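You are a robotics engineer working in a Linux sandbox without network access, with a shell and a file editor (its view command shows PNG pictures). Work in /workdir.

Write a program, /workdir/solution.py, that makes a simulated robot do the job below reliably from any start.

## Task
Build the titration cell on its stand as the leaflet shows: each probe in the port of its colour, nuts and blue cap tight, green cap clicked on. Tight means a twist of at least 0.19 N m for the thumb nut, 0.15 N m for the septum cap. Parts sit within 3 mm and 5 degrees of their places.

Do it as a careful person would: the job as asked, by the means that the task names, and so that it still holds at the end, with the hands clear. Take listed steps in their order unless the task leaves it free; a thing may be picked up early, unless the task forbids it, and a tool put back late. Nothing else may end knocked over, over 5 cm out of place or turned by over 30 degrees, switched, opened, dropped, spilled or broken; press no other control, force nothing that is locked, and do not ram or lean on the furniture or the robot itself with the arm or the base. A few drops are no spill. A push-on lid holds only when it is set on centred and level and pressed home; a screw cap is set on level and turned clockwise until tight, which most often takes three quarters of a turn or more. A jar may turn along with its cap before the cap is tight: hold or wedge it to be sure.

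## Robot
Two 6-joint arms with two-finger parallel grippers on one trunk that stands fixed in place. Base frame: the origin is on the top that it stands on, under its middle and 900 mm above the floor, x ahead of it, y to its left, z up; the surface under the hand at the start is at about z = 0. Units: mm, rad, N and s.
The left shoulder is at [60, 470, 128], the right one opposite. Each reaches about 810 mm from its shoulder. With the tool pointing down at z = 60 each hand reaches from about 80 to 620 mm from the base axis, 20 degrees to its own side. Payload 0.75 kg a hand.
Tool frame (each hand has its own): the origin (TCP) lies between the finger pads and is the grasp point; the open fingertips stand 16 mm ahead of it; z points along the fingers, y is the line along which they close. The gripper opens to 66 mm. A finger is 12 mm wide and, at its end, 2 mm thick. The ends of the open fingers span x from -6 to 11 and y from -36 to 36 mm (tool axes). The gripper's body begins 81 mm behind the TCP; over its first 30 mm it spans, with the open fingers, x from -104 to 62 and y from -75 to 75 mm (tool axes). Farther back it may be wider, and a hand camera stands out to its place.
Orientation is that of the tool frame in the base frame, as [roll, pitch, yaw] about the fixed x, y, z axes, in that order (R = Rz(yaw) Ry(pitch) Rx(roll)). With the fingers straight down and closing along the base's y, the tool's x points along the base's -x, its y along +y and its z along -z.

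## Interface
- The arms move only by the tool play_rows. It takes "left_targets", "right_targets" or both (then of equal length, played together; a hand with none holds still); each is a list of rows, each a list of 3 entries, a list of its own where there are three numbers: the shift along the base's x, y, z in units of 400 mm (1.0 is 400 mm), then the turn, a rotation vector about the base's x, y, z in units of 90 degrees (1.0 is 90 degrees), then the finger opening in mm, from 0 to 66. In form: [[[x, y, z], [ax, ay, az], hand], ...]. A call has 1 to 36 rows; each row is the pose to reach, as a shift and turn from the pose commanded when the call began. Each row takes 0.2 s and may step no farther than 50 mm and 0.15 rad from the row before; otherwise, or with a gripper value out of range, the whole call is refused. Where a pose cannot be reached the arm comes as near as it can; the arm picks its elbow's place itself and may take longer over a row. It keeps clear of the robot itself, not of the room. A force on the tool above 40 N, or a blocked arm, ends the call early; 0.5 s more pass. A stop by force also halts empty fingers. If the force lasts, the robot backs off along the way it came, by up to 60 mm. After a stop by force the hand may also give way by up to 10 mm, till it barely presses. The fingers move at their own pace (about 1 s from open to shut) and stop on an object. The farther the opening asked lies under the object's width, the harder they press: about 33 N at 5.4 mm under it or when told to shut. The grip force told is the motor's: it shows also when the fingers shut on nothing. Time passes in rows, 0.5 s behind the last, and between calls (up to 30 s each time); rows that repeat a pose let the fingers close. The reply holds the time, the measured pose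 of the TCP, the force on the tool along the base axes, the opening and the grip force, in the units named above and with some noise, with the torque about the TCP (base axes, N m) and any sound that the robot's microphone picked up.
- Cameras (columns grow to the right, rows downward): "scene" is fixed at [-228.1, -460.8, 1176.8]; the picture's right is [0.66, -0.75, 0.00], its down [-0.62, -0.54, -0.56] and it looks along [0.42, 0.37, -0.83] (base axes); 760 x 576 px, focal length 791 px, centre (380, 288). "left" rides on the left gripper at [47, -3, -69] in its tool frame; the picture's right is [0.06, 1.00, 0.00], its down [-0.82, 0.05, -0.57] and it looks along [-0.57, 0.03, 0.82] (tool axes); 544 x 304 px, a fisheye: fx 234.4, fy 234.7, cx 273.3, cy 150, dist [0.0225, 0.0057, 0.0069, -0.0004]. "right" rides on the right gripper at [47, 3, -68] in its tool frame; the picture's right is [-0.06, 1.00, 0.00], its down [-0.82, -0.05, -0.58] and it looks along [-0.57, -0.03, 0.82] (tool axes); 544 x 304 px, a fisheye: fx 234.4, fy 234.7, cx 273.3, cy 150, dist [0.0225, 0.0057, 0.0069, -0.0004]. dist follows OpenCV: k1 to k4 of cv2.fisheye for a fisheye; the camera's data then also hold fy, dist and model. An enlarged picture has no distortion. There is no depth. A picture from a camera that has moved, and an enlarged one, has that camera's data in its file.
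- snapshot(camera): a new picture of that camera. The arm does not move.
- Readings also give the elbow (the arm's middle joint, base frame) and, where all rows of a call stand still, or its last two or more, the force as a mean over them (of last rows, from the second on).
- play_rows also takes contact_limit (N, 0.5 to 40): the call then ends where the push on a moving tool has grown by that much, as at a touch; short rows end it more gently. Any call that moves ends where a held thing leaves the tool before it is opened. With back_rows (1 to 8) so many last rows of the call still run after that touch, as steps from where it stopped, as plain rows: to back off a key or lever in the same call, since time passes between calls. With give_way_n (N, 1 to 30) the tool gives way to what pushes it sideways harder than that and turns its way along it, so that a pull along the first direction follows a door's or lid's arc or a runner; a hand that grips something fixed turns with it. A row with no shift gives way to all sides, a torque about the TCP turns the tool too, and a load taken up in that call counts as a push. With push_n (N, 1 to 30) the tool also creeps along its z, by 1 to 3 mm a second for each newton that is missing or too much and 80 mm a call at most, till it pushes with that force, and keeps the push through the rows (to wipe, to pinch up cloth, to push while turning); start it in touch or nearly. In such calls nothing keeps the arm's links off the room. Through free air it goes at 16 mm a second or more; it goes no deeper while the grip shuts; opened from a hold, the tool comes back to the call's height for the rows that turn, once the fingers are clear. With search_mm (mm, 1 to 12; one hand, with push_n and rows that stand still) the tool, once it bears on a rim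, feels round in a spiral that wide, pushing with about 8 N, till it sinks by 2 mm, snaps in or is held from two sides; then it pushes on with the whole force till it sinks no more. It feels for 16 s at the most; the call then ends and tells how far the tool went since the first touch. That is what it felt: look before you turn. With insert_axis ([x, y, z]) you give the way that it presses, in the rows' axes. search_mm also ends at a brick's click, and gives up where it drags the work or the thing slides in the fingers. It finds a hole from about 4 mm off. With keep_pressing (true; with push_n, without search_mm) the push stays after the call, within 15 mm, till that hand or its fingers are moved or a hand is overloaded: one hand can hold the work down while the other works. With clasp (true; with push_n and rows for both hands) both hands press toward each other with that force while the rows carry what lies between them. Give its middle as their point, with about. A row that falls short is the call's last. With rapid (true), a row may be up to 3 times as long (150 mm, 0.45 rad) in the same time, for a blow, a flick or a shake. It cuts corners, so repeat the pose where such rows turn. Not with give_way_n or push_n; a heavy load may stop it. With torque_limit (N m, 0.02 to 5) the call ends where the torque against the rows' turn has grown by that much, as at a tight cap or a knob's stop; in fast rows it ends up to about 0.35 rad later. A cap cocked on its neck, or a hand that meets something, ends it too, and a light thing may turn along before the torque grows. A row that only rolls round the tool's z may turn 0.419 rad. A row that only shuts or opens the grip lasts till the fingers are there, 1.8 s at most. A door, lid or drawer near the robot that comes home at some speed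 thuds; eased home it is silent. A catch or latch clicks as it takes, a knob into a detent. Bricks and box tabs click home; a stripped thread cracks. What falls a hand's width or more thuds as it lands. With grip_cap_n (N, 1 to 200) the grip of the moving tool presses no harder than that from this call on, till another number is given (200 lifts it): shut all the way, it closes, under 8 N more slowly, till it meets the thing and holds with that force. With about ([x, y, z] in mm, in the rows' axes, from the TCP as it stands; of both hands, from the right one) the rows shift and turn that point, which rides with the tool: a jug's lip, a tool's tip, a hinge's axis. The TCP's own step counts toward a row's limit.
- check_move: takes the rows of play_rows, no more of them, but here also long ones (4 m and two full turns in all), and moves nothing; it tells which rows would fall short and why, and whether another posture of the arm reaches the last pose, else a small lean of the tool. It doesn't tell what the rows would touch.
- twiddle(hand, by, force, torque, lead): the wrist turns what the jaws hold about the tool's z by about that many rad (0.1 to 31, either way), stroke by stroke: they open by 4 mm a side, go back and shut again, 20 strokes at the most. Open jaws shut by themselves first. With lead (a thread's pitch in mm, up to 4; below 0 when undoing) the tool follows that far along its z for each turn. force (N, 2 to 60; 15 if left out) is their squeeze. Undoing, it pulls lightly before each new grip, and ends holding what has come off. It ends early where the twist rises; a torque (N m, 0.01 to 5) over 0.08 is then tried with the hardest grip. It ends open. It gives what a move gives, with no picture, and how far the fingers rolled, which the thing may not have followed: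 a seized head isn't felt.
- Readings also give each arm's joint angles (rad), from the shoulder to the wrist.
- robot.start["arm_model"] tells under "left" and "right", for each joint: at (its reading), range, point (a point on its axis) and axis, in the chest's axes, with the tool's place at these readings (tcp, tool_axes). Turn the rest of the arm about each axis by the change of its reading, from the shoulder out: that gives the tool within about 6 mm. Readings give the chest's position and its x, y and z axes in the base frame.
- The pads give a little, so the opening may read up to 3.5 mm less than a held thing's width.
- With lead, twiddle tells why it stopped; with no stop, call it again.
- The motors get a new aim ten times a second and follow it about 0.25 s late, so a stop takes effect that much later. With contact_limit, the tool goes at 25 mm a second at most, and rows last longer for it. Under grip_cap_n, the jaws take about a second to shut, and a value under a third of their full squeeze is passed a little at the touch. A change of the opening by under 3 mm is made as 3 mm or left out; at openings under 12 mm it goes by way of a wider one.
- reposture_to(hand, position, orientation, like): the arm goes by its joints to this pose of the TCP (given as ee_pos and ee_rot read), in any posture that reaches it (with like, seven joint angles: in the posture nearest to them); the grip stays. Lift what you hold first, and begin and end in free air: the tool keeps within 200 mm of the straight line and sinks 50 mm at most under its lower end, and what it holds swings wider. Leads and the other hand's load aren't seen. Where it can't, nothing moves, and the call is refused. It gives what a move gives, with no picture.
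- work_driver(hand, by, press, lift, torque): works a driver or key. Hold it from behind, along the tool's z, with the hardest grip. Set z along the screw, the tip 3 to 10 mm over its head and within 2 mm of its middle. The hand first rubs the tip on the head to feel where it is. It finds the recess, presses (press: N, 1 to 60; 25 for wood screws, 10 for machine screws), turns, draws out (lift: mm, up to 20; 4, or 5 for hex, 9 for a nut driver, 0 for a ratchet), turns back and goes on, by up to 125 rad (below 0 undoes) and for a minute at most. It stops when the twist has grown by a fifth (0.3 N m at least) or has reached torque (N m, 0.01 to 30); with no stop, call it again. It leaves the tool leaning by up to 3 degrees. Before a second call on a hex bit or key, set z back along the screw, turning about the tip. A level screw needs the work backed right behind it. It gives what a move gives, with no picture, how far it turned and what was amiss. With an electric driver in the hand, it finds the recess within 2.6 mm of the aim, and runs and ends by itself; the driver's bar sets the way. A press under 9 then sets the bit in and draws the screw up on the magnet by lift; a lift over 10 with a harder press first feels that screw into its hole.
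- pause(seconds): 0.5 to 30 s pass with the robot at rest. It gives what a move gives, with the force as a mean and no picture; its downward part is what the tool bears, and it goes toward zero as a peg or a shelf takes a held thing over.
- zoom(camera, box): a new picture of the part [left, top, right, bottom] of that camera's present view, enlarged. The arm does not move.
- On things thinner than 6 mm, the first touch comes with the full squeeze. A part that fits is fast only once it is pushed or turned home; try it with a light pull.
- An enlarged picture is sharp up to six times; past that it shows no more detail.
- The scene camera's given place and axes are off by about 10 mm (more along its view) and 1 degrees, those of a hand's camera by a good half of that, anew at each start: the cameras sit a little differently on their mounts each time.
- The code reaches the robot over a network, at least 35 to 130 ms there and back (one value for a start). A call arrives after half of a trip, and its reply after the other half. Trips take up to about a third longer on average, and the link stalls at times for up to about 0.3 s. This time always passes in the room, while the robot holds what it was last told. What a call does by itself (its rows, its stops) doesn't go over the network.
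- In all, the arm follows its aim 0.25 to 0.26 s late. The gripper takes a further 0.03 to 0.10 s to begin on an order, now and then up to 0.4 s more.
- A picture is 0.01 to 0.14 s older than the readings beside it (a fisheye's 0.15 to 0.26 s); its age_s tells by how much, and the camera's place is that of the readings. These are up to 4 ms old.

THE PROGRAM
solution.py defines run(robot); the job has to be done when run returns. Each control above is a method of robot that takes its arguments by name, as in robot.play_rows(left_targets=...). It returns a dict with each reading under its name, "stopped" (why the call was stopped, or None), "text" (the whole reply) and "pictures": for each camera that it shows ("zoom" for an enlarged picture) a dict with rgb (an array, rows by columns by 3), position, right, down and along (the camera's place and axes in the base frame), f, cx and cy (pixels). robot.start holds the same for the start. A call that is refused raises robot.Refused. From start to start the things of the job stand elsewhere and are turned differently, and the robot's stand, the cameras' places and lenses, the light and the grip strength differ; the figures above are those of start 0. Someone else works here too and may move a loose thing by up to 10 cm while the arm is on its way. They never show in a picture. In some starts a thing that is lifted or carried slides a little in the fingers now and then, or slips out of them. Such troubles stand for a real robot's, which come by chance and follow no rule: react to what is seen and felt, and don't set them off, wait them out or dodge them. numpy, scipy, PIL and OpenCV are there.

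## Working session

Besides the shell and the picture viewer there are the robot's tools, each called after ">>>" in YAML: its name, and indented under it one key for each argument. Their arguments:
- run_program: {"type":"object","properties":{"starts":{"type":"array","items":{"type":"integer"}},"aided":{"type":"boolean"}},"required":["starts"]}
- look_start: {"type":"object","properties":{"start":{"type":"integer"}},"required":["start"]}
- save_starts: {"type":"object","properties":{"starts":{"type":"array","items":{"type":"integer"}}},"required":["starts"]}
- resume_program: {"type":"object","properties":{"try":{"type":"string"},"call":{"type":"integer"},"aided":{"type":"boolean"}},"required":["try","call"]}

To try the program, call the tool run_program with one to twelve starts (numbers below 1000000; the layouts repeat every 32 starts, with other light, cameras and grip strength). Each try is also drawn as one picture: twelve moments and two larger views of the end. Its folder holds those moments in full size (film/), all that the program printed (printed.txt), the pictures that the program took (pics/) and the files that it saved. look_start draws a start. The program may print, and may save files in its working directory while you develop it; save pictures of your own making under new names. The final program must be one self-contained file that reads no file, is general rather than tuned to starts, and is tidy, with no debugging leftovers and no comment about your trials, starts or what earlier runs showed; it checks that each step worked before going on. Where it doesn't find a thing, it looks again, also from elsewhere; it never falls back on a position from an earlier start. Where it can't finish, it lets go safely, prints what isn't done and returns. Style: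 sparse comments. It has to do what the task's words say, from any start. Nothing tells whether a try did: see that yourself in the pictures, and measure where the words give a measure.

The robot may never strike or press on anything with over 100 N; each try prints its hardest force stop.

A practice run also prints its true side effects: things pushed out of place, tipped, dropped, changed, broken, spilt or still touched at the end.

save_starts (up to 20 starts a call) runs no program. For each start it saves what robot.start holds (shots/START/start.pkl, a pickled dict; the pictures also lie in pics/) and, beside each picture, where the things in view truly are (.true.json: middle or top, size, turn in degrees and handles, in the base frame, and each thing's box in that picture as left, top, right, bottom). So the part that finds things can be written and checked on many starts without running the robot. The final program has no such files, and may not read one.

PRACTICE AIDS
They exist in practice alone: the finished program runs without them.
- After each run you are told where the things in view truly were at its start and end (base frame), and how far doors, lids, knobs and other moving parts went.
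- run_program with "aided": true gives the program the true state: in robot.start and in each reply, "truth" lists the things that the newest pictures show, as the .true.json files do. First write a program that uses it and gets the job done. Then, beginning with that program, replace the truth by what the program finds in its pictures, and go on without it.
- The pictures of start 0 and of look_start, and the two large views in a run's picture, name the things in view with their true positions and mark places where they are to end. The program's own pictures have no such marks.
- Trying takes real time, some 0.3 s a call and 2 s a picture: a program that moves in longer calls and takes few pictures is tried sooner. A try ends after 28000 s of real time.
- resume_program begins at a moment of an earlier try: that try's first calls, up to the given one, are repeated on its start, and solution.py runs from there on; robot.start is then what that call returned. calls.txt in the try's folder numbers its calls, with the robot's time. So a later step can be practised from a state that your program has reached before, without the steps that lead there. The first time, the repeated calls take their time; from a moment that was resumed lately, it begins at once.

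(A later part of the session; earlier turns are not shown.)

View /workdir/tmp/a.png

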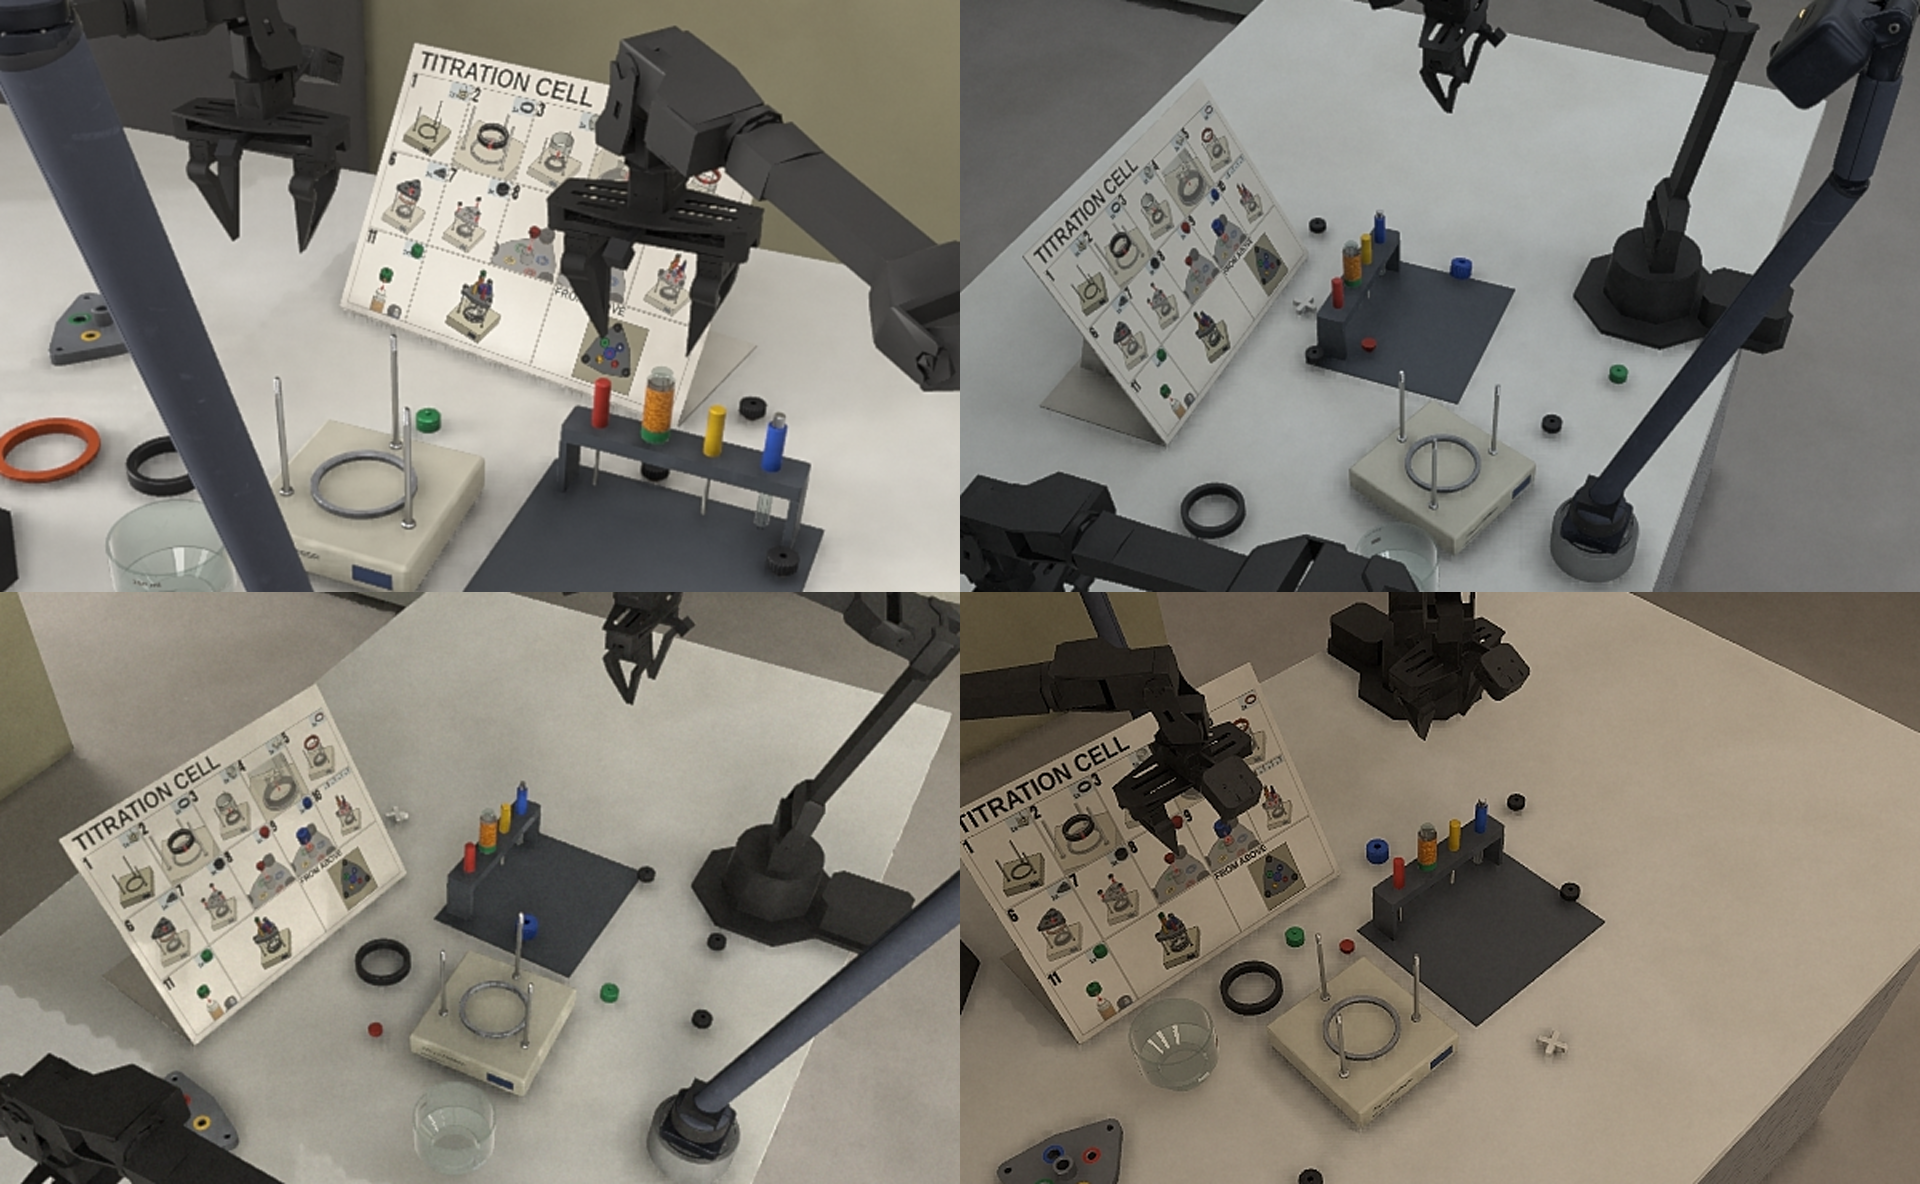

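```bash
cd /workdir; wc -l src/* dev/*; cat src/00_geom.py src/10_shapes.py src/15_parts.py
```

```text
       98 src/00_geom.py
      150 src/10_shapes.py
       76 src/15_parts.py
      168 src/20_vision.py
      126 src/25_robot.py
       89 src/30_belief.py
      312 src/35_world.py
      180 src/40_arm.py
      376 src/45_plan.py
      445 src/50_job.py
        5 src/90_run.py
       13 dev/a5.py
       16 dev/a6.py
       36 dev/base0.py
        4 dev/build.py
     1032 dev/c1.pkl
       79 dev/c1.py
        7 dev/c2.py
     1032 dev/c3.pkl
       56 dev/c3.py
       24 dev/cl.py
   887791 dev/coll.pkl
       26 dev/coll.py
       34 dev/d1.py
        8 dev/d2.py
       44 dev/d3.py
       58 dev/d4.py
        7 dev/d4pose.py
       53 dev/dims.py
       24 dev/e1.py
       34 dev/e2.py
       28 dev/e3.py
       26 dev/e4.py
       23 dev/e5.py
       22 dev/e6.py
       32 dev/e7.py
       40 dev/e8.py
       25 dev/f1.py
       21 dev/g1.py
       19 dev/g2.py
      575 dev/guard.pkl
       11 dev/k1.py
        7 dev/lay.py
        9 dev/lay2.py
        3 dev/lg.sh
       62 dev/lib.py
      104 dev/log.py
       22 dev/m0.py
       24 dev/m1.py
        8 dev/m2.py
       16 dev/m3.py
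       61 dev/p1.py
       19 dev/p2.py
       29 dev/p3.py
        6 dev/rp.py
        4 dev/scenecams.pkl
        2 dev/sub.py
       17 dev/t1.py
       31 dev/t10.py
       29 dev/t2.py
       32 dev/t3.py
       14 dev/t4.py
       11 dev/t5.py
       23 dev/t6.py
       12 dev/t7.py
       19 dev/t8.py
       17 dev/t9.py
       13 dev/torq.py
       20 dev/v1.py
       21 dev/v2.py
       89 dev/vis0.py
      388 dev/worlds.pkl
       19 dev/worlds.py
   894356 total
"""Builds the titration cell. Units: mm, rad, N. A twist is (rotation, shift)."""
from collections import namedtuple
from functools import cache
from itertools import islice, product, takewhile

import cv2
import numpy as np
from scipy.spatial import ConvexHull
from scipy.spatial.transform import Rotation

cv2.setNumThreads(1)
DEG = np.pi / 180
EX, EY, EZ = np.eye(3)
norm = np.linalg.norm


class Trouble(Exception):
    """A step did not work."""


# ---------------------------------------------------------------- geometry

def unit(v):
    return v / np.maximum(norm(v, axis=-1, keepdims=True), 1e-12)


def dot(a, b):
    return (a * b).sum(-1)


def cross(a, b):
    return a[..., [1, 2, 0]] * b[..., [2, 0, 1]] - a[..., [2, 0, 1]] * b[..., [1, 2, 0]]


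def wrap(angle):
    return (angle + np.pi) % (2 * np.pi) - np.pi


def polar(radius, angle, z=0.0):
    return np.array([radius * np.cos(angle), radius * np.sin(angle), z])


def pose(shift=(0, 0, 0), turn=None):
    T = np.eye(4)
    T[:3, 3] = shift
    if turn is not None:
        T[:3, :3] = cv2.Rodrigues(np.asarray(turn, float))[0]
    return T


def rot(turn):
    return pose(turn=turn)


def exp(twist):
    return pose(twist[3:], twist[:3])


def log(T):
    return np.concatenate([Rotation.from_matrix(T[:3, :3]).as_rotvec(), T[:3, 3]])


def inv(T):
    out = np.eye(4)
    out[:3, :3] = T[:3, :3].T
    out[:3, 3] = -T[:3, 3] @ T[:3, :3]
    return out


def carry(T, points):
    return np.asarray(points) @ T[:3, :3].T + T[:3, 3]


def adjoint(T):
    x, y, z = T[:3, 3]
    out = np.zeros((6, 6))
    out[:3, :3] = out[3:, 3:] = T[:3, :3]
    out[3:, :3] = np.array([[0, -z, y], [z, 0, -x], [-y, x, 0]]) @ T[:3, :3]
    return out


def angle_between(a, b):
    return np.arccos(np.clip(unit(a) @ unit(b), -1, 1))


def swing(a, b):
    """The shortest turn that takes direction a to direction b."""
    return unit(cross(a, b)) * angle_between(a, b)


def yaw_of(T):
    return np.arctan2(T[1, 0], T[0, 0])


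def thin(count, most):
    return np.linspace(0, count - 1, min(count, most)).round().astype(int)


# ---------------------------------------------------------------- shapes

def tint(r, g, b, enough):
    """Colour step from outside to inside of an edge, scaled so that 1 is a clear edge."""
    return np.array([r, g, b]) / enough


RED, ORANGE = tint(1, -.5, -.5, .09), tint(1, -.2, -.8, .09)
YELLOW, GREEN = tint(.55, .45, -1, .09), tint(-.8, 1, -.2, .06)
BLUE, BEIGE = tint(-.7, -.3, 1, .07), tint(.55, .45, -1, .016)
BLACK, GREY = tint(-1, -1, -1, .27), tint(-1, -1, -1, .15)
STEEL, SLATE = tint(-1, -.9, -.5, .1), tint(-1, -.8, .6, .06)
WHITE, GLASS = tint(1, 1, 1, .07), tint(-1, .85, 0, .02)


def circle(radius, z, at=(0, 0), n=48):
    a = np.arange(n) * 2 * np.pi / n
    return np.c_[at[0] + radius * np.cos(a), at[1] + radius * np.sin(a), np.full(n, float(z))]


def rim(radius, z, colour, at=(0, 0), out=(1, 0), faces=((0, 1), (0, -1))):
    """Edge samples of a circle, by default a painted one. Directions are (outward, upward)."""
    n = int(np.clip(radius * 3, 16, 96))
    radial = circle(1, 0, n=n)
    out, n1, n2 = (unit(radial * r + EZ * up) for r, up in (out, *faces))
    return np.stack([circle(radius, z, at, n), cross(EZ, radial) * 8 * radius / n, out, n1, n2,
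                     np.tile(colour, (n, 1))], 1)


class Solid:
    """A convex body, perhaps with a bore. Each edge sample holds its point, its stretch of
    the edge, the outward direction, the normals of its two faces and its colour step."""

    def __init__(self, corners, colour=None, rough=None, bore=0, lip=(0, 0), at=(0, 0)):
        self.corners = np.array(corners if rough is None else rough, float)
        self.colour, self.bore, self.at = colour, bore, np.array(at)
        self.hull = ConvexHull(self.corners)
        self.planes = np.unique(self.hull.equations.round(5), axis=0)
        self.low, self.high = self.corners.min(0), self.corners.max(0)
        self.middle = (self.low + self.high) / 2
        self.radius = norm(self.corners - self.middle, axis=1).max()
        self.edges = np.zeros((0, 6, 3))
        if colour is not None:
            self.edges = np.concatenate([self.sample_edges(ConvexHull(corners)), *self.lips(lip)])

    def sample_edges(self, hull):
        face = np.repeat(np.arange(len(hull.simplices)), 3)
        side = np.tile(np.arange(3), len(hull.simplices))
        other = hull.neighbors[face, side]
        n1, n2 = hull.equations[face, :3], hull.equations[other, :3]
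        a, b = (hull.points[hull.simplices[face, (side + k) % 3]] for k in (1, 2))
        rows = np.flatnonzero((face < other) & (dot(n1, n2) < 1 - 1e-6))
        count = np.ceil(norm(b - a, axis=1)[rows] / np.clip(self.radius / 16, 1.2, 12))
        share = np.concatenate([(np.arange(c) + .5) / c for c in count])[:, None]
        i = np.repeat(rows, count.astype(int))
        stretch = (b - a)[i] / np.repeat(count, count.astype(int))[:, None]
        return np.stack([a[i] + share * (b - a)[i], stretch, unit(n1 + n2)[i],
                         n1[i], n2[i], np.tile(self.colour, (len(i), 1))], 1)

    def lips(self, bevels):
        """The edges of the bore's bevels at its lower and upper end."""
        return [rim(self.bore + wider, z, self.colour, self.at, np.add(*faces), faces)
                for end, up, bevel in zip((self.low[2], self.high[2]), (-1, 1), bevels) if self.bore
                for wider, z, *faces in ((0, end - up * bevel, (-1, 0), (-1, up)),
                                         (bevel, end, (-1, up), (0, up)))]

    def hides(self, points, eye, grow, behind=False):
        """Which lines from the points to the eye pass through the body."""
        ray = eye - points
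        depth = points @ self.planes[:, :3].T + self.planes[:, 3] - grow
        rate = ray @ self.planes[:, :3].T
        t = -depth / np.where(abs(rate) < 1e-9, 1e-9, rate)
        enter = np.maximum(np.where(rate < 0, t, -9).max(1), np.where(behind, -9, 0))
        leave = np.minimum(np.where(rate >= 0, t, 9).min(1), 1)
        hit = enter < leave
        if self.bore:
            ends = [norm(points[:, :2] + ray[:, :2] * t[:, None] - self.at, axis=1)
                    for t in (enter, leave)]
            hit &= np.maximum(*ends) > self.bore - grow + (grow < 0) * .6
        return hit

    def distance(self, points):
        """How far the points lie outside the body (at least), below zero inside it."""
        out = (points @ self.planes[:, :3].T + self.planes[:, 3]).max(1)
        return np.maximum(out, self.bore - norm(points[:, :2] - self.at, axis=1)) if self.bore else out

    def surface(self, step):
        out = []
        for a, b, c in self.corners[self.hull.simplices]:
            n = int(max(norm(a - b), norm(b - c), norm(c - a)) / step * 1.5) + 1
            i, j = np.nonzero(np.add.outer(np.arange(n + 1), np.arange(n + 1)) <= n)
            out.append(a + np.outer(i / n, b - a) + np.outer(j / n, c - a))
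        out = np.vstack([self.corners, *out])
        if self.bore:
            out = out[norm(out[:, :2] - self.at, axis=1) > self.bore]
        return out[np.unique((out / step).round(), axis=0, return_index=True)[1]]


def lathe(profile, colour=None, at=(0, 0), **more):
    fine, rough = (np.vstack([circle(r, z, at, n) for r, z in profile])
                   for n in (48, 24 if profile[0][0] > 20 else 12))
    return Solid(fine, colour, rough, at=at, **more)


def drum(radius, z0, z1, bevel, colour=None, **more):
    return lathe([(radius - bevel, z0), (radius, z0 + bevel), (radius, z1 - bevel),
                  (radius - bevel, z1)], colour, **more)


def block(xs, ys, zs, colour=None, bevel=0.0, place=np.eye(4)):
    corners = np.array(list(product(xs, ys, zs)), float)
    inward = np.sign(corners.mean(0) - corners) * bevel
    return Solid(carry(place, np.vstack([corners + inward * (1 - e) for e in np.eye(3)])), colour)


class Shape:
    """Solids and painted edges. turn is the angle after which it looks alike (0: round)."""

    def __init__(self, solids, marks=(), turn=0.0, trim=None):
        self.solids, self.turn = solids, turn
        self.edges = np.concatenate([s.edges for s in solids] + list(marks))
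        if trim:
            self.edges = self.edges[trim(self.edges[:, 0])]
        self.corners = np.vstack([s.corners for s in solids])
        self.middle = (self.corners.min(0) + self.corners.max(0)) / 2
        self.radius = norm(self.corners - self.middle, axis=1).max()
        self.width, self.height = 2 * self.corners[:, 0].max(), self.corners[:, 2].max()

    @cache
    def surface(self, step):
        return np.vstack([solid.surface(step) for solid in self.solids])

    def distance(self, points):
        return np.min([solid.distance(points) for solid in self.solids], axis=0)

    def outline(self, eye, most):
        """Visible edge points, the normals of their planes of sight, their colour steps."""
        point, along, out, n1, n2, colour = self.edges.transpose(1, 0, 2)
        sight = unit(eye - point)
        keep = np.flatnonzero(dot(n1, sight) * dot(n2, sight) < 0)
        length = np.cumsum(norm(cross(along[keep], sight[keep]), axis=1))
        keep = keep[np.unique(np.searchsorted(length, np.linspace(0, length[-1:].sum(), most)[1:-1]))] \
            if len(keep) else keep
        for solid in self.solids:
            alike = (colour[keep] == solid.colour).all(1) & (dot(n1[keep], n2[keep]) > -.99)
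            keep = keep[~solid.hides(point[keep], eye, -.35, alike)]
        normal = unit(cross(along[keep], sight[keep]))
        return point[keep], normal * np.sign(dot(normal, out[keep]))[:, None], colour[keep]


# ---------------------------------------------------------------- the parts

DECK, HEAD_HEIGHT, ROD_TOP, PLATE, RACK_TOP = 36.0, 125.0, 153.0, 14.4, 74.5
RODS = [polar(66, a * DEG)[:2] for a in (90, 210, 330)]
PORTS = {name: polar(30, a * DEG)[:2] for name, a in
         (("electrode", 45), ("drying tube", 135), ("dosing tip", 225), ("drain tube", 315))}
SLOTS = {"drain tube": (-75, 80, 8), "drying tube": (-25, 80, 61),
         "dosing tip": (25, 80, 8), "electrode": (75, 80, 8)}


def stand_shape():
    solids = [block((-80, 80), (-85, 85), (0, DECK), BEIGE, 3.8),
              lathe([(46.2, DECK), (46.2, DECK + 6)], SLATE, bore=39.2, lip=(0, 2))]
    solids += [lathe([(3, DECK), (3, ROD_TOP - 2), (1.8, ROD_TOP)], STEEL, at) for at in RODS]
    return Shape(solids, turn=2 * np.pi)


def head_shape():
    plan = np.array([carry(rot(a * DEG * EZ), [x, y, 0])[:2] for a in (0, 120, 240)
                     for x, y in ((3.2, 77.6), (-3.2, 77.6), (8.6, 74.4), (-8.6, 74.4), (0, -53))])
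    plate = Solid([(x, y, z) for x, y in plan for z in (0, PLATE)], GREY)
    marks = []
    for at, colour, inner in zip(PORTS.values(), (BLUE, GREEN, YELLOW, RED), (7.5, 8.5, 6, 6)):
        marks += [rim(inner + 4, PLATE, colour, at), rim(inner, PLATE, colour, at, (-1, 0))]
    return Shape([plate, drum(10.5, PLATE - 1, 32, .8)], marks, 2 * np.pi)


def rack_shape():
    legs = [block((x - 3.8, x + 3.8), (60.3, 99.7), (3, 60), GREY) for x in (-101, 101)]
    return Shape([block((-125, 125), (-110, 110), (0, 3), GREY),
                  block((-104.8, 104.8), (60.3, 99.7), (59, RACK_TOP), GREY, 1), *legs], turn=2 * np.pi)


def glass_shape(colour):
    return Shape([lathe([(29.2, 19), (47.2, 40), (47.2, 81.3)], colour),
                  lathe([(29.2, 0), (29.2, 19)], colour)])


def cross_shape():
    turns = np.eye(4), rot(EZ * np.pi / 2)
    return Shape([block((-18.3, 18.3), (-4.3, 4.3), (9.5, 11.5), WHITE, .9, T) for T in turns]
                 + [block((-19, 19), (-5, 5), (0, 9), None, 1, T) for T in turns], turn=np.pi / 2)


def tube_probe(colour):
    return Shape([lathe([(7.05, 66), (7.05, 108.5), (5.55, 110)], colour), drum(2, 0, 66, .5)])


def drying_tube_shape():
    solids = [lathe([(12.1, 16.2), (12.1, 26.7)], GREEN), lathe([(12.1, 26.7), (12.1, 67)], ORANGE),
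              drum(12, 66.8, 71, .1), drum(8.7, 71, 80, .5), drum(6.5, 0, 16, .5)]
    return Shape(solids, [rim(12.1, z, colour, out=(0, 1), faces=((1, 0), (-1, 0)))
                          for z, colour in ((26.7, GREEN), (66.9, ORANGE))])


SHAPES = {
    "stand": stand_shape(),
    "rack": rack_shape(),
    "head": head_shape(),
    "seal ring": Shape([drum(50, 7, 12, .6, ORANGE, bore=39), drum(42.6, 0, 7, .6, ORANGE, bore=39)]),
    "centring ring": Shape([drum(38.8, 0, 16, 1, BLACK, bore=30.65, lip=(1.45, 1.45))]),
    "glass": glass_shape(GLASS),
    "blue cap": Shape([drum(15.65, 0, 21.2, 1, BLUE)], [rim(5.4, 21.2, BLACK)]),
    "green cap": Shape([lathe([(12, 0), (12.4, .5), (12.4, 13.3), (10.6, 15.1)], GREEN),
                        drum(3, 15, 19, .8, GREEN)]),
    "septum": Shape([drum(9.7, 6.1, 14, .7, RED), drum(6.1, 0, 6.1, 1.1, RED)]),
    "nut": Shape([drum(13.2, 6, 17, .85, BLACK), drum(7, 0, 6, .3)], [rim(3.3, 17, BLACK)]),
    "cross": cross_shape(),
    "drain tube": tube_probe(RED),
    "dosing tip": tube_probe(YELLOW),
    "electrode": Shape([lathe([(8, 66), (8, 107), (6.9, 108.1)], BLUE), drum(4.8, 108, 118, .8),
                        drum(5, 0, 66, .5)]),
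    "drying tube": drying_tube_shape(),
}
```

```bash
cd /workdir; cat src/25_robot.py src/40_arm.py
```

```text
# ---------------------------------------------------------------- the robot's build

SIDES = {"left": 1, "right": -1}
SIGNS = {"left": np.array([-1, 1, 1, -1, 1, -1]), "right": np.ones(6)}
AXES = np.array([EZ, EY, EY, EZ, EY, EZ])
LINKS = np.array([(0, 0, 0), (0, 0, 0), (59.55, 0, 300), (0, 0, 200), (0, 0, 100), (0, 0, 199.8)])
# The joints' range for the left arm; the robot's body limits the first.
LOWEST = np.array([-1.335, -1.7, .5, -1.7, -1.6, -2.95])
HIGHEST = np.array([1.13, 1.19, 3.0, 1.7, 2.1, 2.95])
SPARE = np.array([.02, .1, .1, .1, .1, .15])
DOWN = np.diag([-1.0, 1, -1, 1])
TIP = 16.0


def shoulder(side):
    return np.array([60.0, 470.0 * SIDES[side], 128.0])


def chain(side, q):
    frames, T = [], pose(shoulder(side))
    for link, axis, angle in zip(LINKS, AXES, q):
        T = T @ pose(link, axis * angle)
        frames.append(T)
    return np.array(frames)


def joint_twists(frames, about=np.zeros(3)):
    axes = (frames[:, :3, :3] @ AXES[:, :, None])[..., 0]
    return np.vstack([axes.T, cross(axes, about - frames[:, :3, 3]).T])


def gravity_load(frames):
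    """The torque (N m) that the arm's own weight puts on each joint."""
    load = np.zeros(6)
    for link, at, newtons in ((1, (20, 0, 200), 8), (2, (0, 0, 150), 6), (5, (-8, 0, -130), 9)):
        load[:link + 1] -= joint_twists(frames, carry(frames[link], at))[5, :link + 1] * newtons / 1000
    return load


def solve_joints(side, T):
    """Joint angles with the elbow up and the forearm rolled least, or None out of reach."""
    x, y, z = carry(T, [0, 0, -LINKS[5, 2]]) - shoulder(side)
    upper, fore, crook = norm(LINKS[2]), 300.0, np.arctan2(LINKS[2, 0], LINKS[2, 2])
    bend = (x * x + y * y + z * z - upper ** 2 - fore ** 2) / (2 * upper * fore)
    if abs(bend) >= 1:
        return None
    bend, waist = np.arccos(bend), np.arctan2(y, x)
    lean = np.arctan2(np.hypot(x, y), z) - np.arctan2(fore * np.sin(bend), upper + fore * np.cos(bend))
    R = (rot(EZ * waist) @ rot(EY * (lean + bend)))[:3, :3].T @ T[:3, :3]
    way = 1 if R[0, 2] >= 0 else -1
    twist = np.arctan2(way * R[1, 2], way * R[0, 2])
    pitch = way * np.arccos(np.clip(R[2, 2], -1, 1))
    roll = yaw_of((rot(EZ * twist) @ rot(EY * pitch))[:3, :3].T @ R)
    return np.array([waist, lean - crook, bend + crook, twist, pitch, roll])


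def pose_miss(T, goal):
    """Turn and shift from T to goal, in the base's axes."""
    return np.concatenate([log(goal @ inv(T))[:3], goal[:3, 3] - T[:3, 3]])


def follow(side, q, goal, part=np.eye(4), any_yaw=False):
    """Joint angles near q that bring part, a pose in the tool frame, to goal."""
    scale = np.array([200, 200, 0 if any_yaw else 200, 1, 1, 1])
    for _ in range(3):
        frames = chain(side, q)
        T = frames[-1] @ part
        miss = pose_miss(T, goal)
        if any_yaw:
            miss[:3] = swing(T[:3, 2], goal[:3, 2])
        J = joint_twists(frames, T[:3, 3]) * scale[:, None]
        q = q + np.linalg.solve(J.T @ J + np.eye(6) * 9, J.T @ (miss * scale))
    return q


def reach(side, place):
    return norm((place - shoulder(side))[..., :2], axis=-1)


def joint_travel(a, b):
    """About how far (mm) any part of the arm goes between two postures."""
    turn = b - a
    return norm(turn * (550, 450, 330, 200, 150, 110))


def posture(side, radius, bearing, z, tilt=0.0, roll=0.0):
    """Joint angles for a tool that leans outward from the shoulder by tilt."""
    place = shoulder(side) * (1, 1, 0) + polar(radius, bearing, z)
    return solve_joints(side, pose(place, EZ * bearing) @ rot(-EY * tilt) @ DOWN @ rot(EZ * roll))


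def finger(width, side, back=-30):
    """A finger from its tip back to z = back."""
    tip = np.array([(x, y, TIP) for x in (-1.5, 8.6) for y in (-.12, 1.08)])
    root = np.array([(x, y, -30) for x in (-18.2, 18.4) for y in (4.6, 19.8)])
    corners = np.vstack([tip, tip + (root - tip) * (TIP - back) / (TIP + 30)])
    return (corners + EY * width / 2) * (1, side, 1)


def fingertips(width):
    return Shape([Solid(finger(width, side), BLACK) for side in (1, -1)], trim=lambda p: p[:, 2] > -22)


@cache
def finger_shapes(width):
    roots = [block((-28, 25), side * (width / 2 + np.array([6, 30])), (-82, -50)) for side in (1, -1)]
    return Shape([Solid(finger(width, side, -52)) for side in (1, -1)] + roots)


def strut(a, b, radius):
    a, b = np.array(a, float), np.array(b, float)
    ends = np.vstack([circle(radius, z, n=8) for z in (0, norm(b - a))])
    return Solid(carry(pose(a, swing(EZ, b - a)), ends))


HAND = Shape([block((-29, 23), (-75, 75), (-104, -81)), block((-32, 36), (-40, 40), (-205, -100)),
              block((-104, -30), (-25, 25), (-152, -98)), block((22, 64), (-16, 16), (-112, -66))])
FOREARM = Shape([block((-28, 28), (-48, 48), (-30, 70)), block((-25, 25), (-34, 34), (70, 315))])
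UPPER_ARM = Shape([block((-30, 30), (-55, 55), (-25, 60)), block((-20, 20), (-25, 25), (60, 270)),
                   block((-20, 85), (-42, 42), (270, 325))])
FOOT = Shape([lathe([(112, 0), (112, 22), (72, 45), (66, 180)], at=(8, 0)),
              block((-205, -60), (-48, 48), (0, 45))])
MAST = Shape([drum(48, 0, 75, 1, at=(8, 0)), strut((8, 0, 60), (-153, 5, 568), 26),
              strut((-153, 5, 568), (-105, 10, 690), 45), block((-160, -40), (-85, 95), (650, 740))])


# ---------------------------------------------------------------- moving an arm

class Stopped(Trouble):
    """The robot ended a move early."""


class Dropped(Trouble):
    """The held part has left the fingers."""


def along(start, miss, share):
    return pose(start[:3, 3] + miss[3:] * share, miss[:3] * share) @ rot(log(start)[:3])


class Arm:
    """Moves a limb. Its joints are soft and stick, so each is led by its slack in the way it goes."""
    SLACK = np.array([2.2, 3, 7, 1.7, 3.2, 1.6]) / 1000
    SLACK_PER_LOAD = np.array([0, 1.35, 0, 0, 0, 0]) / 1000
    SAG = np.array([0, -2.8, -2, 0, -5, 0]) / 1000
    STIFFNESS = np.array([43, 300, 250, 10, 40, 10])

    def __init__(self, robot, limb):
        self.robot, self.limb, self.side = robot, limb, limb.side
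        self.opening, self.held, self.held_width, self.exit = 66.0, None, 0.0, None
        self.take(robot.start)
        self.rebase()

    def take(self, reply):
        side = self.side
        turn = Rotation.from_euler("xyz", reply[side + "_ee_rot"]).as_rotvec()
        q = np.array(reply[side + "_joint angles"])[[0, 1, 3, 4, 5, 6]] * SIGNS[side]
        self.limb.read(follow(side, q, pose(reply[side + "_ee_pos"], turn)))
        self.limb.age()
        self.limb.width, self.reply = reply[side + "_width"], reply

    def lead(self, q, way=0.0):
        load = gravity_load(chain(self.side, q))
        return q + self.SAG * load + way * (self.SLACK + self.SLACK_PER_LOAD * abs(load))

    def rebase(self):
        """Guesses the commanded pose, from which rows count; the next moves correct the guess."""
        self.aim, self.doubt = chain(self.side, self.lead(self.limb.q))[-1], 20.0

    def play(self, aims, **limits):
        """Commands joint angles, one set per row, or more rows where the steps are too long."""
        poses = [self.aim]
        for T in (chain(self.side, q)[-1] for q in aims):
            start, miss = poses[-1], pose_miss(poses[-1], T)
            count = int(max(norm(miss[:3]) / .125, norm(miss[3:]) / 48)) + 1
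            poses += [along(start, miss, (k + 1) / count) for k in range(count)]
        while len(poses) > 1:
            steps = (pose_miss(self.aim, T) for T in poses[1:37])
            steps = list(takewhile(lambda step: norm(step[:3]) < 1.8, steps))
            poses = poses[len(steps):]
            if not self.send(steps, **limits):
                raise Stopped(self.reply["stopped"] or "the arm fell short")

    def send(self, steps, **limits):
        """Plays turns and shifts from the commanded pose. Returns whether they ran to their end."""
        rows = [[(step[3:] / 400).tolist(), (step[:3] / (np.pi / 2)).tolist(), float(self.opening)] for step in steps]
        self.take(self.robot.play_rows(**{self.side + "_targets": rows}, **limits))
        self.aim = along(self.aim, steps[-1], 1)
        ended = self.reply["stopped"] or "out of reach" in self.reply["text"] or "push_n" in limits
        if ended:
            self.rebase()
        if self.held and self.limb.width < .5 * self.held_width:
            raise Dropped(f"the {self.held.kind} has slipped out of the fingers")
        return not ended

    def move(self, path, push=0.0, touch=False, **limits):
        """Goes through true joint angles, one set per row, and then presses down with push newtons."""
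        start = anchor = self.limb.q
        aims, zone = [], .0012
        for q in map(self.limb.as_read, path):
            anchor = np.clip(anchor, q - zone, q + zone)
            aims.append(self.lead(q, (q - anchor) / zone))
        if push:
            frames = chain(self.side, q)
            strain = -push / 1000 * joint_twists(frames, frames[-1, :3, 3])[5] / self.STIFFNESS
            aims += [aims[-1] + strain * share for share in np.linspace(0, 1, int(push / 4) + 2)[1:]]
        self.play(aims + aims[-1:] * (3 if abs(q - start)[3] > .02 else 1), **limits)
        if not (push or touch):
            self.doubt += .06 + min(joint_travel(start, q) / 400, 1)
            gain = self.doubt / (self.doubt + 1)
            late = np.where(abs(q - anchor) > .9 * zone, q - self.limb.q, 0).clip(-.08, .08)
            miss = pose_miss(chain(self.side, q)[-1], chain(self.side, q - late)[-1])
            self.aim, self.doubt = along(self.aim, miss, gain), gain

    def go(self, *waypoints):
        """Moves by the joints, easing off at each waypoint."""
        path = [self.limb.angles]
        for q in waypoints:
            shares = np.linspace(0, np.pi, int(joint_travel(path[-1], q) / 32) + 3)[1:]
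            path += list(path[-1] + np.outer((1 - np.cos(shares)) / 2, q - path[-1]))
        self.move(path[1:])

    def steer(self, part, *goals, any_yaw=True, step=10.0, **more):
        """Brings part, a pose in the tool frame, to each goal in a straight line."""
        part, path = self.limb.tool.local @ part, [self.limb.angles]
        for goal in goals:
            start = chain(self.side, path[-1])[-1] @ part
            miss = pose_miss(start, goal)
            if any_yaw:
                miss[:3] = swing(start[:3, 2], goal[:3, 2])
            count = int(max(norm(miss[3:]) / step, norm(miss[:3]) / .05)) + 2
            for share in np.sin(np.arange(1, count + 1) / count * np.pi / 2):
                path.append(follow(self.side, path[-1], along(start, miss, share), part, any_yaw))
        self.move(path[1:], **more)

    def shift(self, by, **more):
        self.steer(np.eye(4), pose(by) @ self.limb.tool.T, any_yaw=False, **more)

    def withdraw(self):
        """Leaves a narrow place in the direction, and as far as the point, noted on the way in."""
        if self.exit:
            way, point = self.exit
            self.shift(way * max(way @ (point - self.limb.tool.T[:3, 3]), 0), step=14)
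            self.exit = None

    def set_opening(self, opening):
        self.opening = opening
        self.send(np.zeros((1, 6)))

    def pinch(self, hold):
        """Shuts the fingers and tells whether they hold something of the right width; else they open again."""
        self.set_opening(0)
        if max(hold.width - 4.5, 1) < self.limb.width < hold.width + 2.5:
            return True
        self.set_opening(hold.opening)
        return False

    def relax(self):
        self.play([self.lead(self.limb.q)] * 2)

    def press(self, newtons):
        """Presses down till the hand sinks no more."""
        for _ in range(5):
            before = self.limb.T[2, 3]
            self.move([self.limb.angles], push=newtons)
            if before - self.limb.T[2, 3] < .8:
                return

    def feel_for_hole(self, newtons):
        self.send(np.zeros((2, 6)), push_n=newtons, search_mm=5, insert_axis=[0, 0, -1])

    def roll(self, by, pace, sink=0.0, **limits):
        """Lowers the hand by sink and turns the wrist."""
        shares = np.linspace(0 if sink else 1 / (int(abs(by) / pace) + 1), 1, int(abs(by) / pace) + 1 + (sink > 0))
        return self.send([np.r_[self.aim[:3, 2] * by * share, 0, 0, -sink] for share in shares], **limits)

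    def screw(self, hold, thread, angle, easy):
        """Turns what stands between the open fingers clockwise, stroke by stroke, by angle or till it is tight.
        Over the angle easy it is sure to run freely. Returns how far it went and whether it is tight."""
        went, tight = 0.0, False
        while went < angle - .2 and not tight:
            self.roll(max(-2.7, min(self.limb.q[5], 2.6 - (angle - went))) - self.limb.q[5], .4)
            if not self.pinch(hold):
                raise Trouble("the fingers found nothing to turn")
            start, end = self.limb.q[5], min(2.6, self.limb.q[5] + angle - went)
            while self.limb.q[5] < end - .15 and not tight:
                free = min(easy - went + start, end) - self.limb.q[5]
                by, pace = (free, .38) if free > .8 else (min(end - self.limb.q[5], 2.7), .08)
                if not self.roll(by, pace, by * thread.pitch / (2 * np.pi), torque_limit=.15):
                    tight = self.tighten(thread.torque)
            went += self.limb.q[5] - start
            if tight:
                self.relax()
            self.set_opening(hold.width + 9)
        return went, tight

    def tighten(self, torque):
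        """Turns on in small steps while the twist is building up. Returns whether it has reached torque."""
        for k in range(30):
            self.roll(.04, .025)
            twist = self.reply[self.side + "_moment"][2]
            if twist > torque:
                return True
            if self.limb.q[5] > 2.85 or k > 1 and twist < .09:
                break
        return False
```

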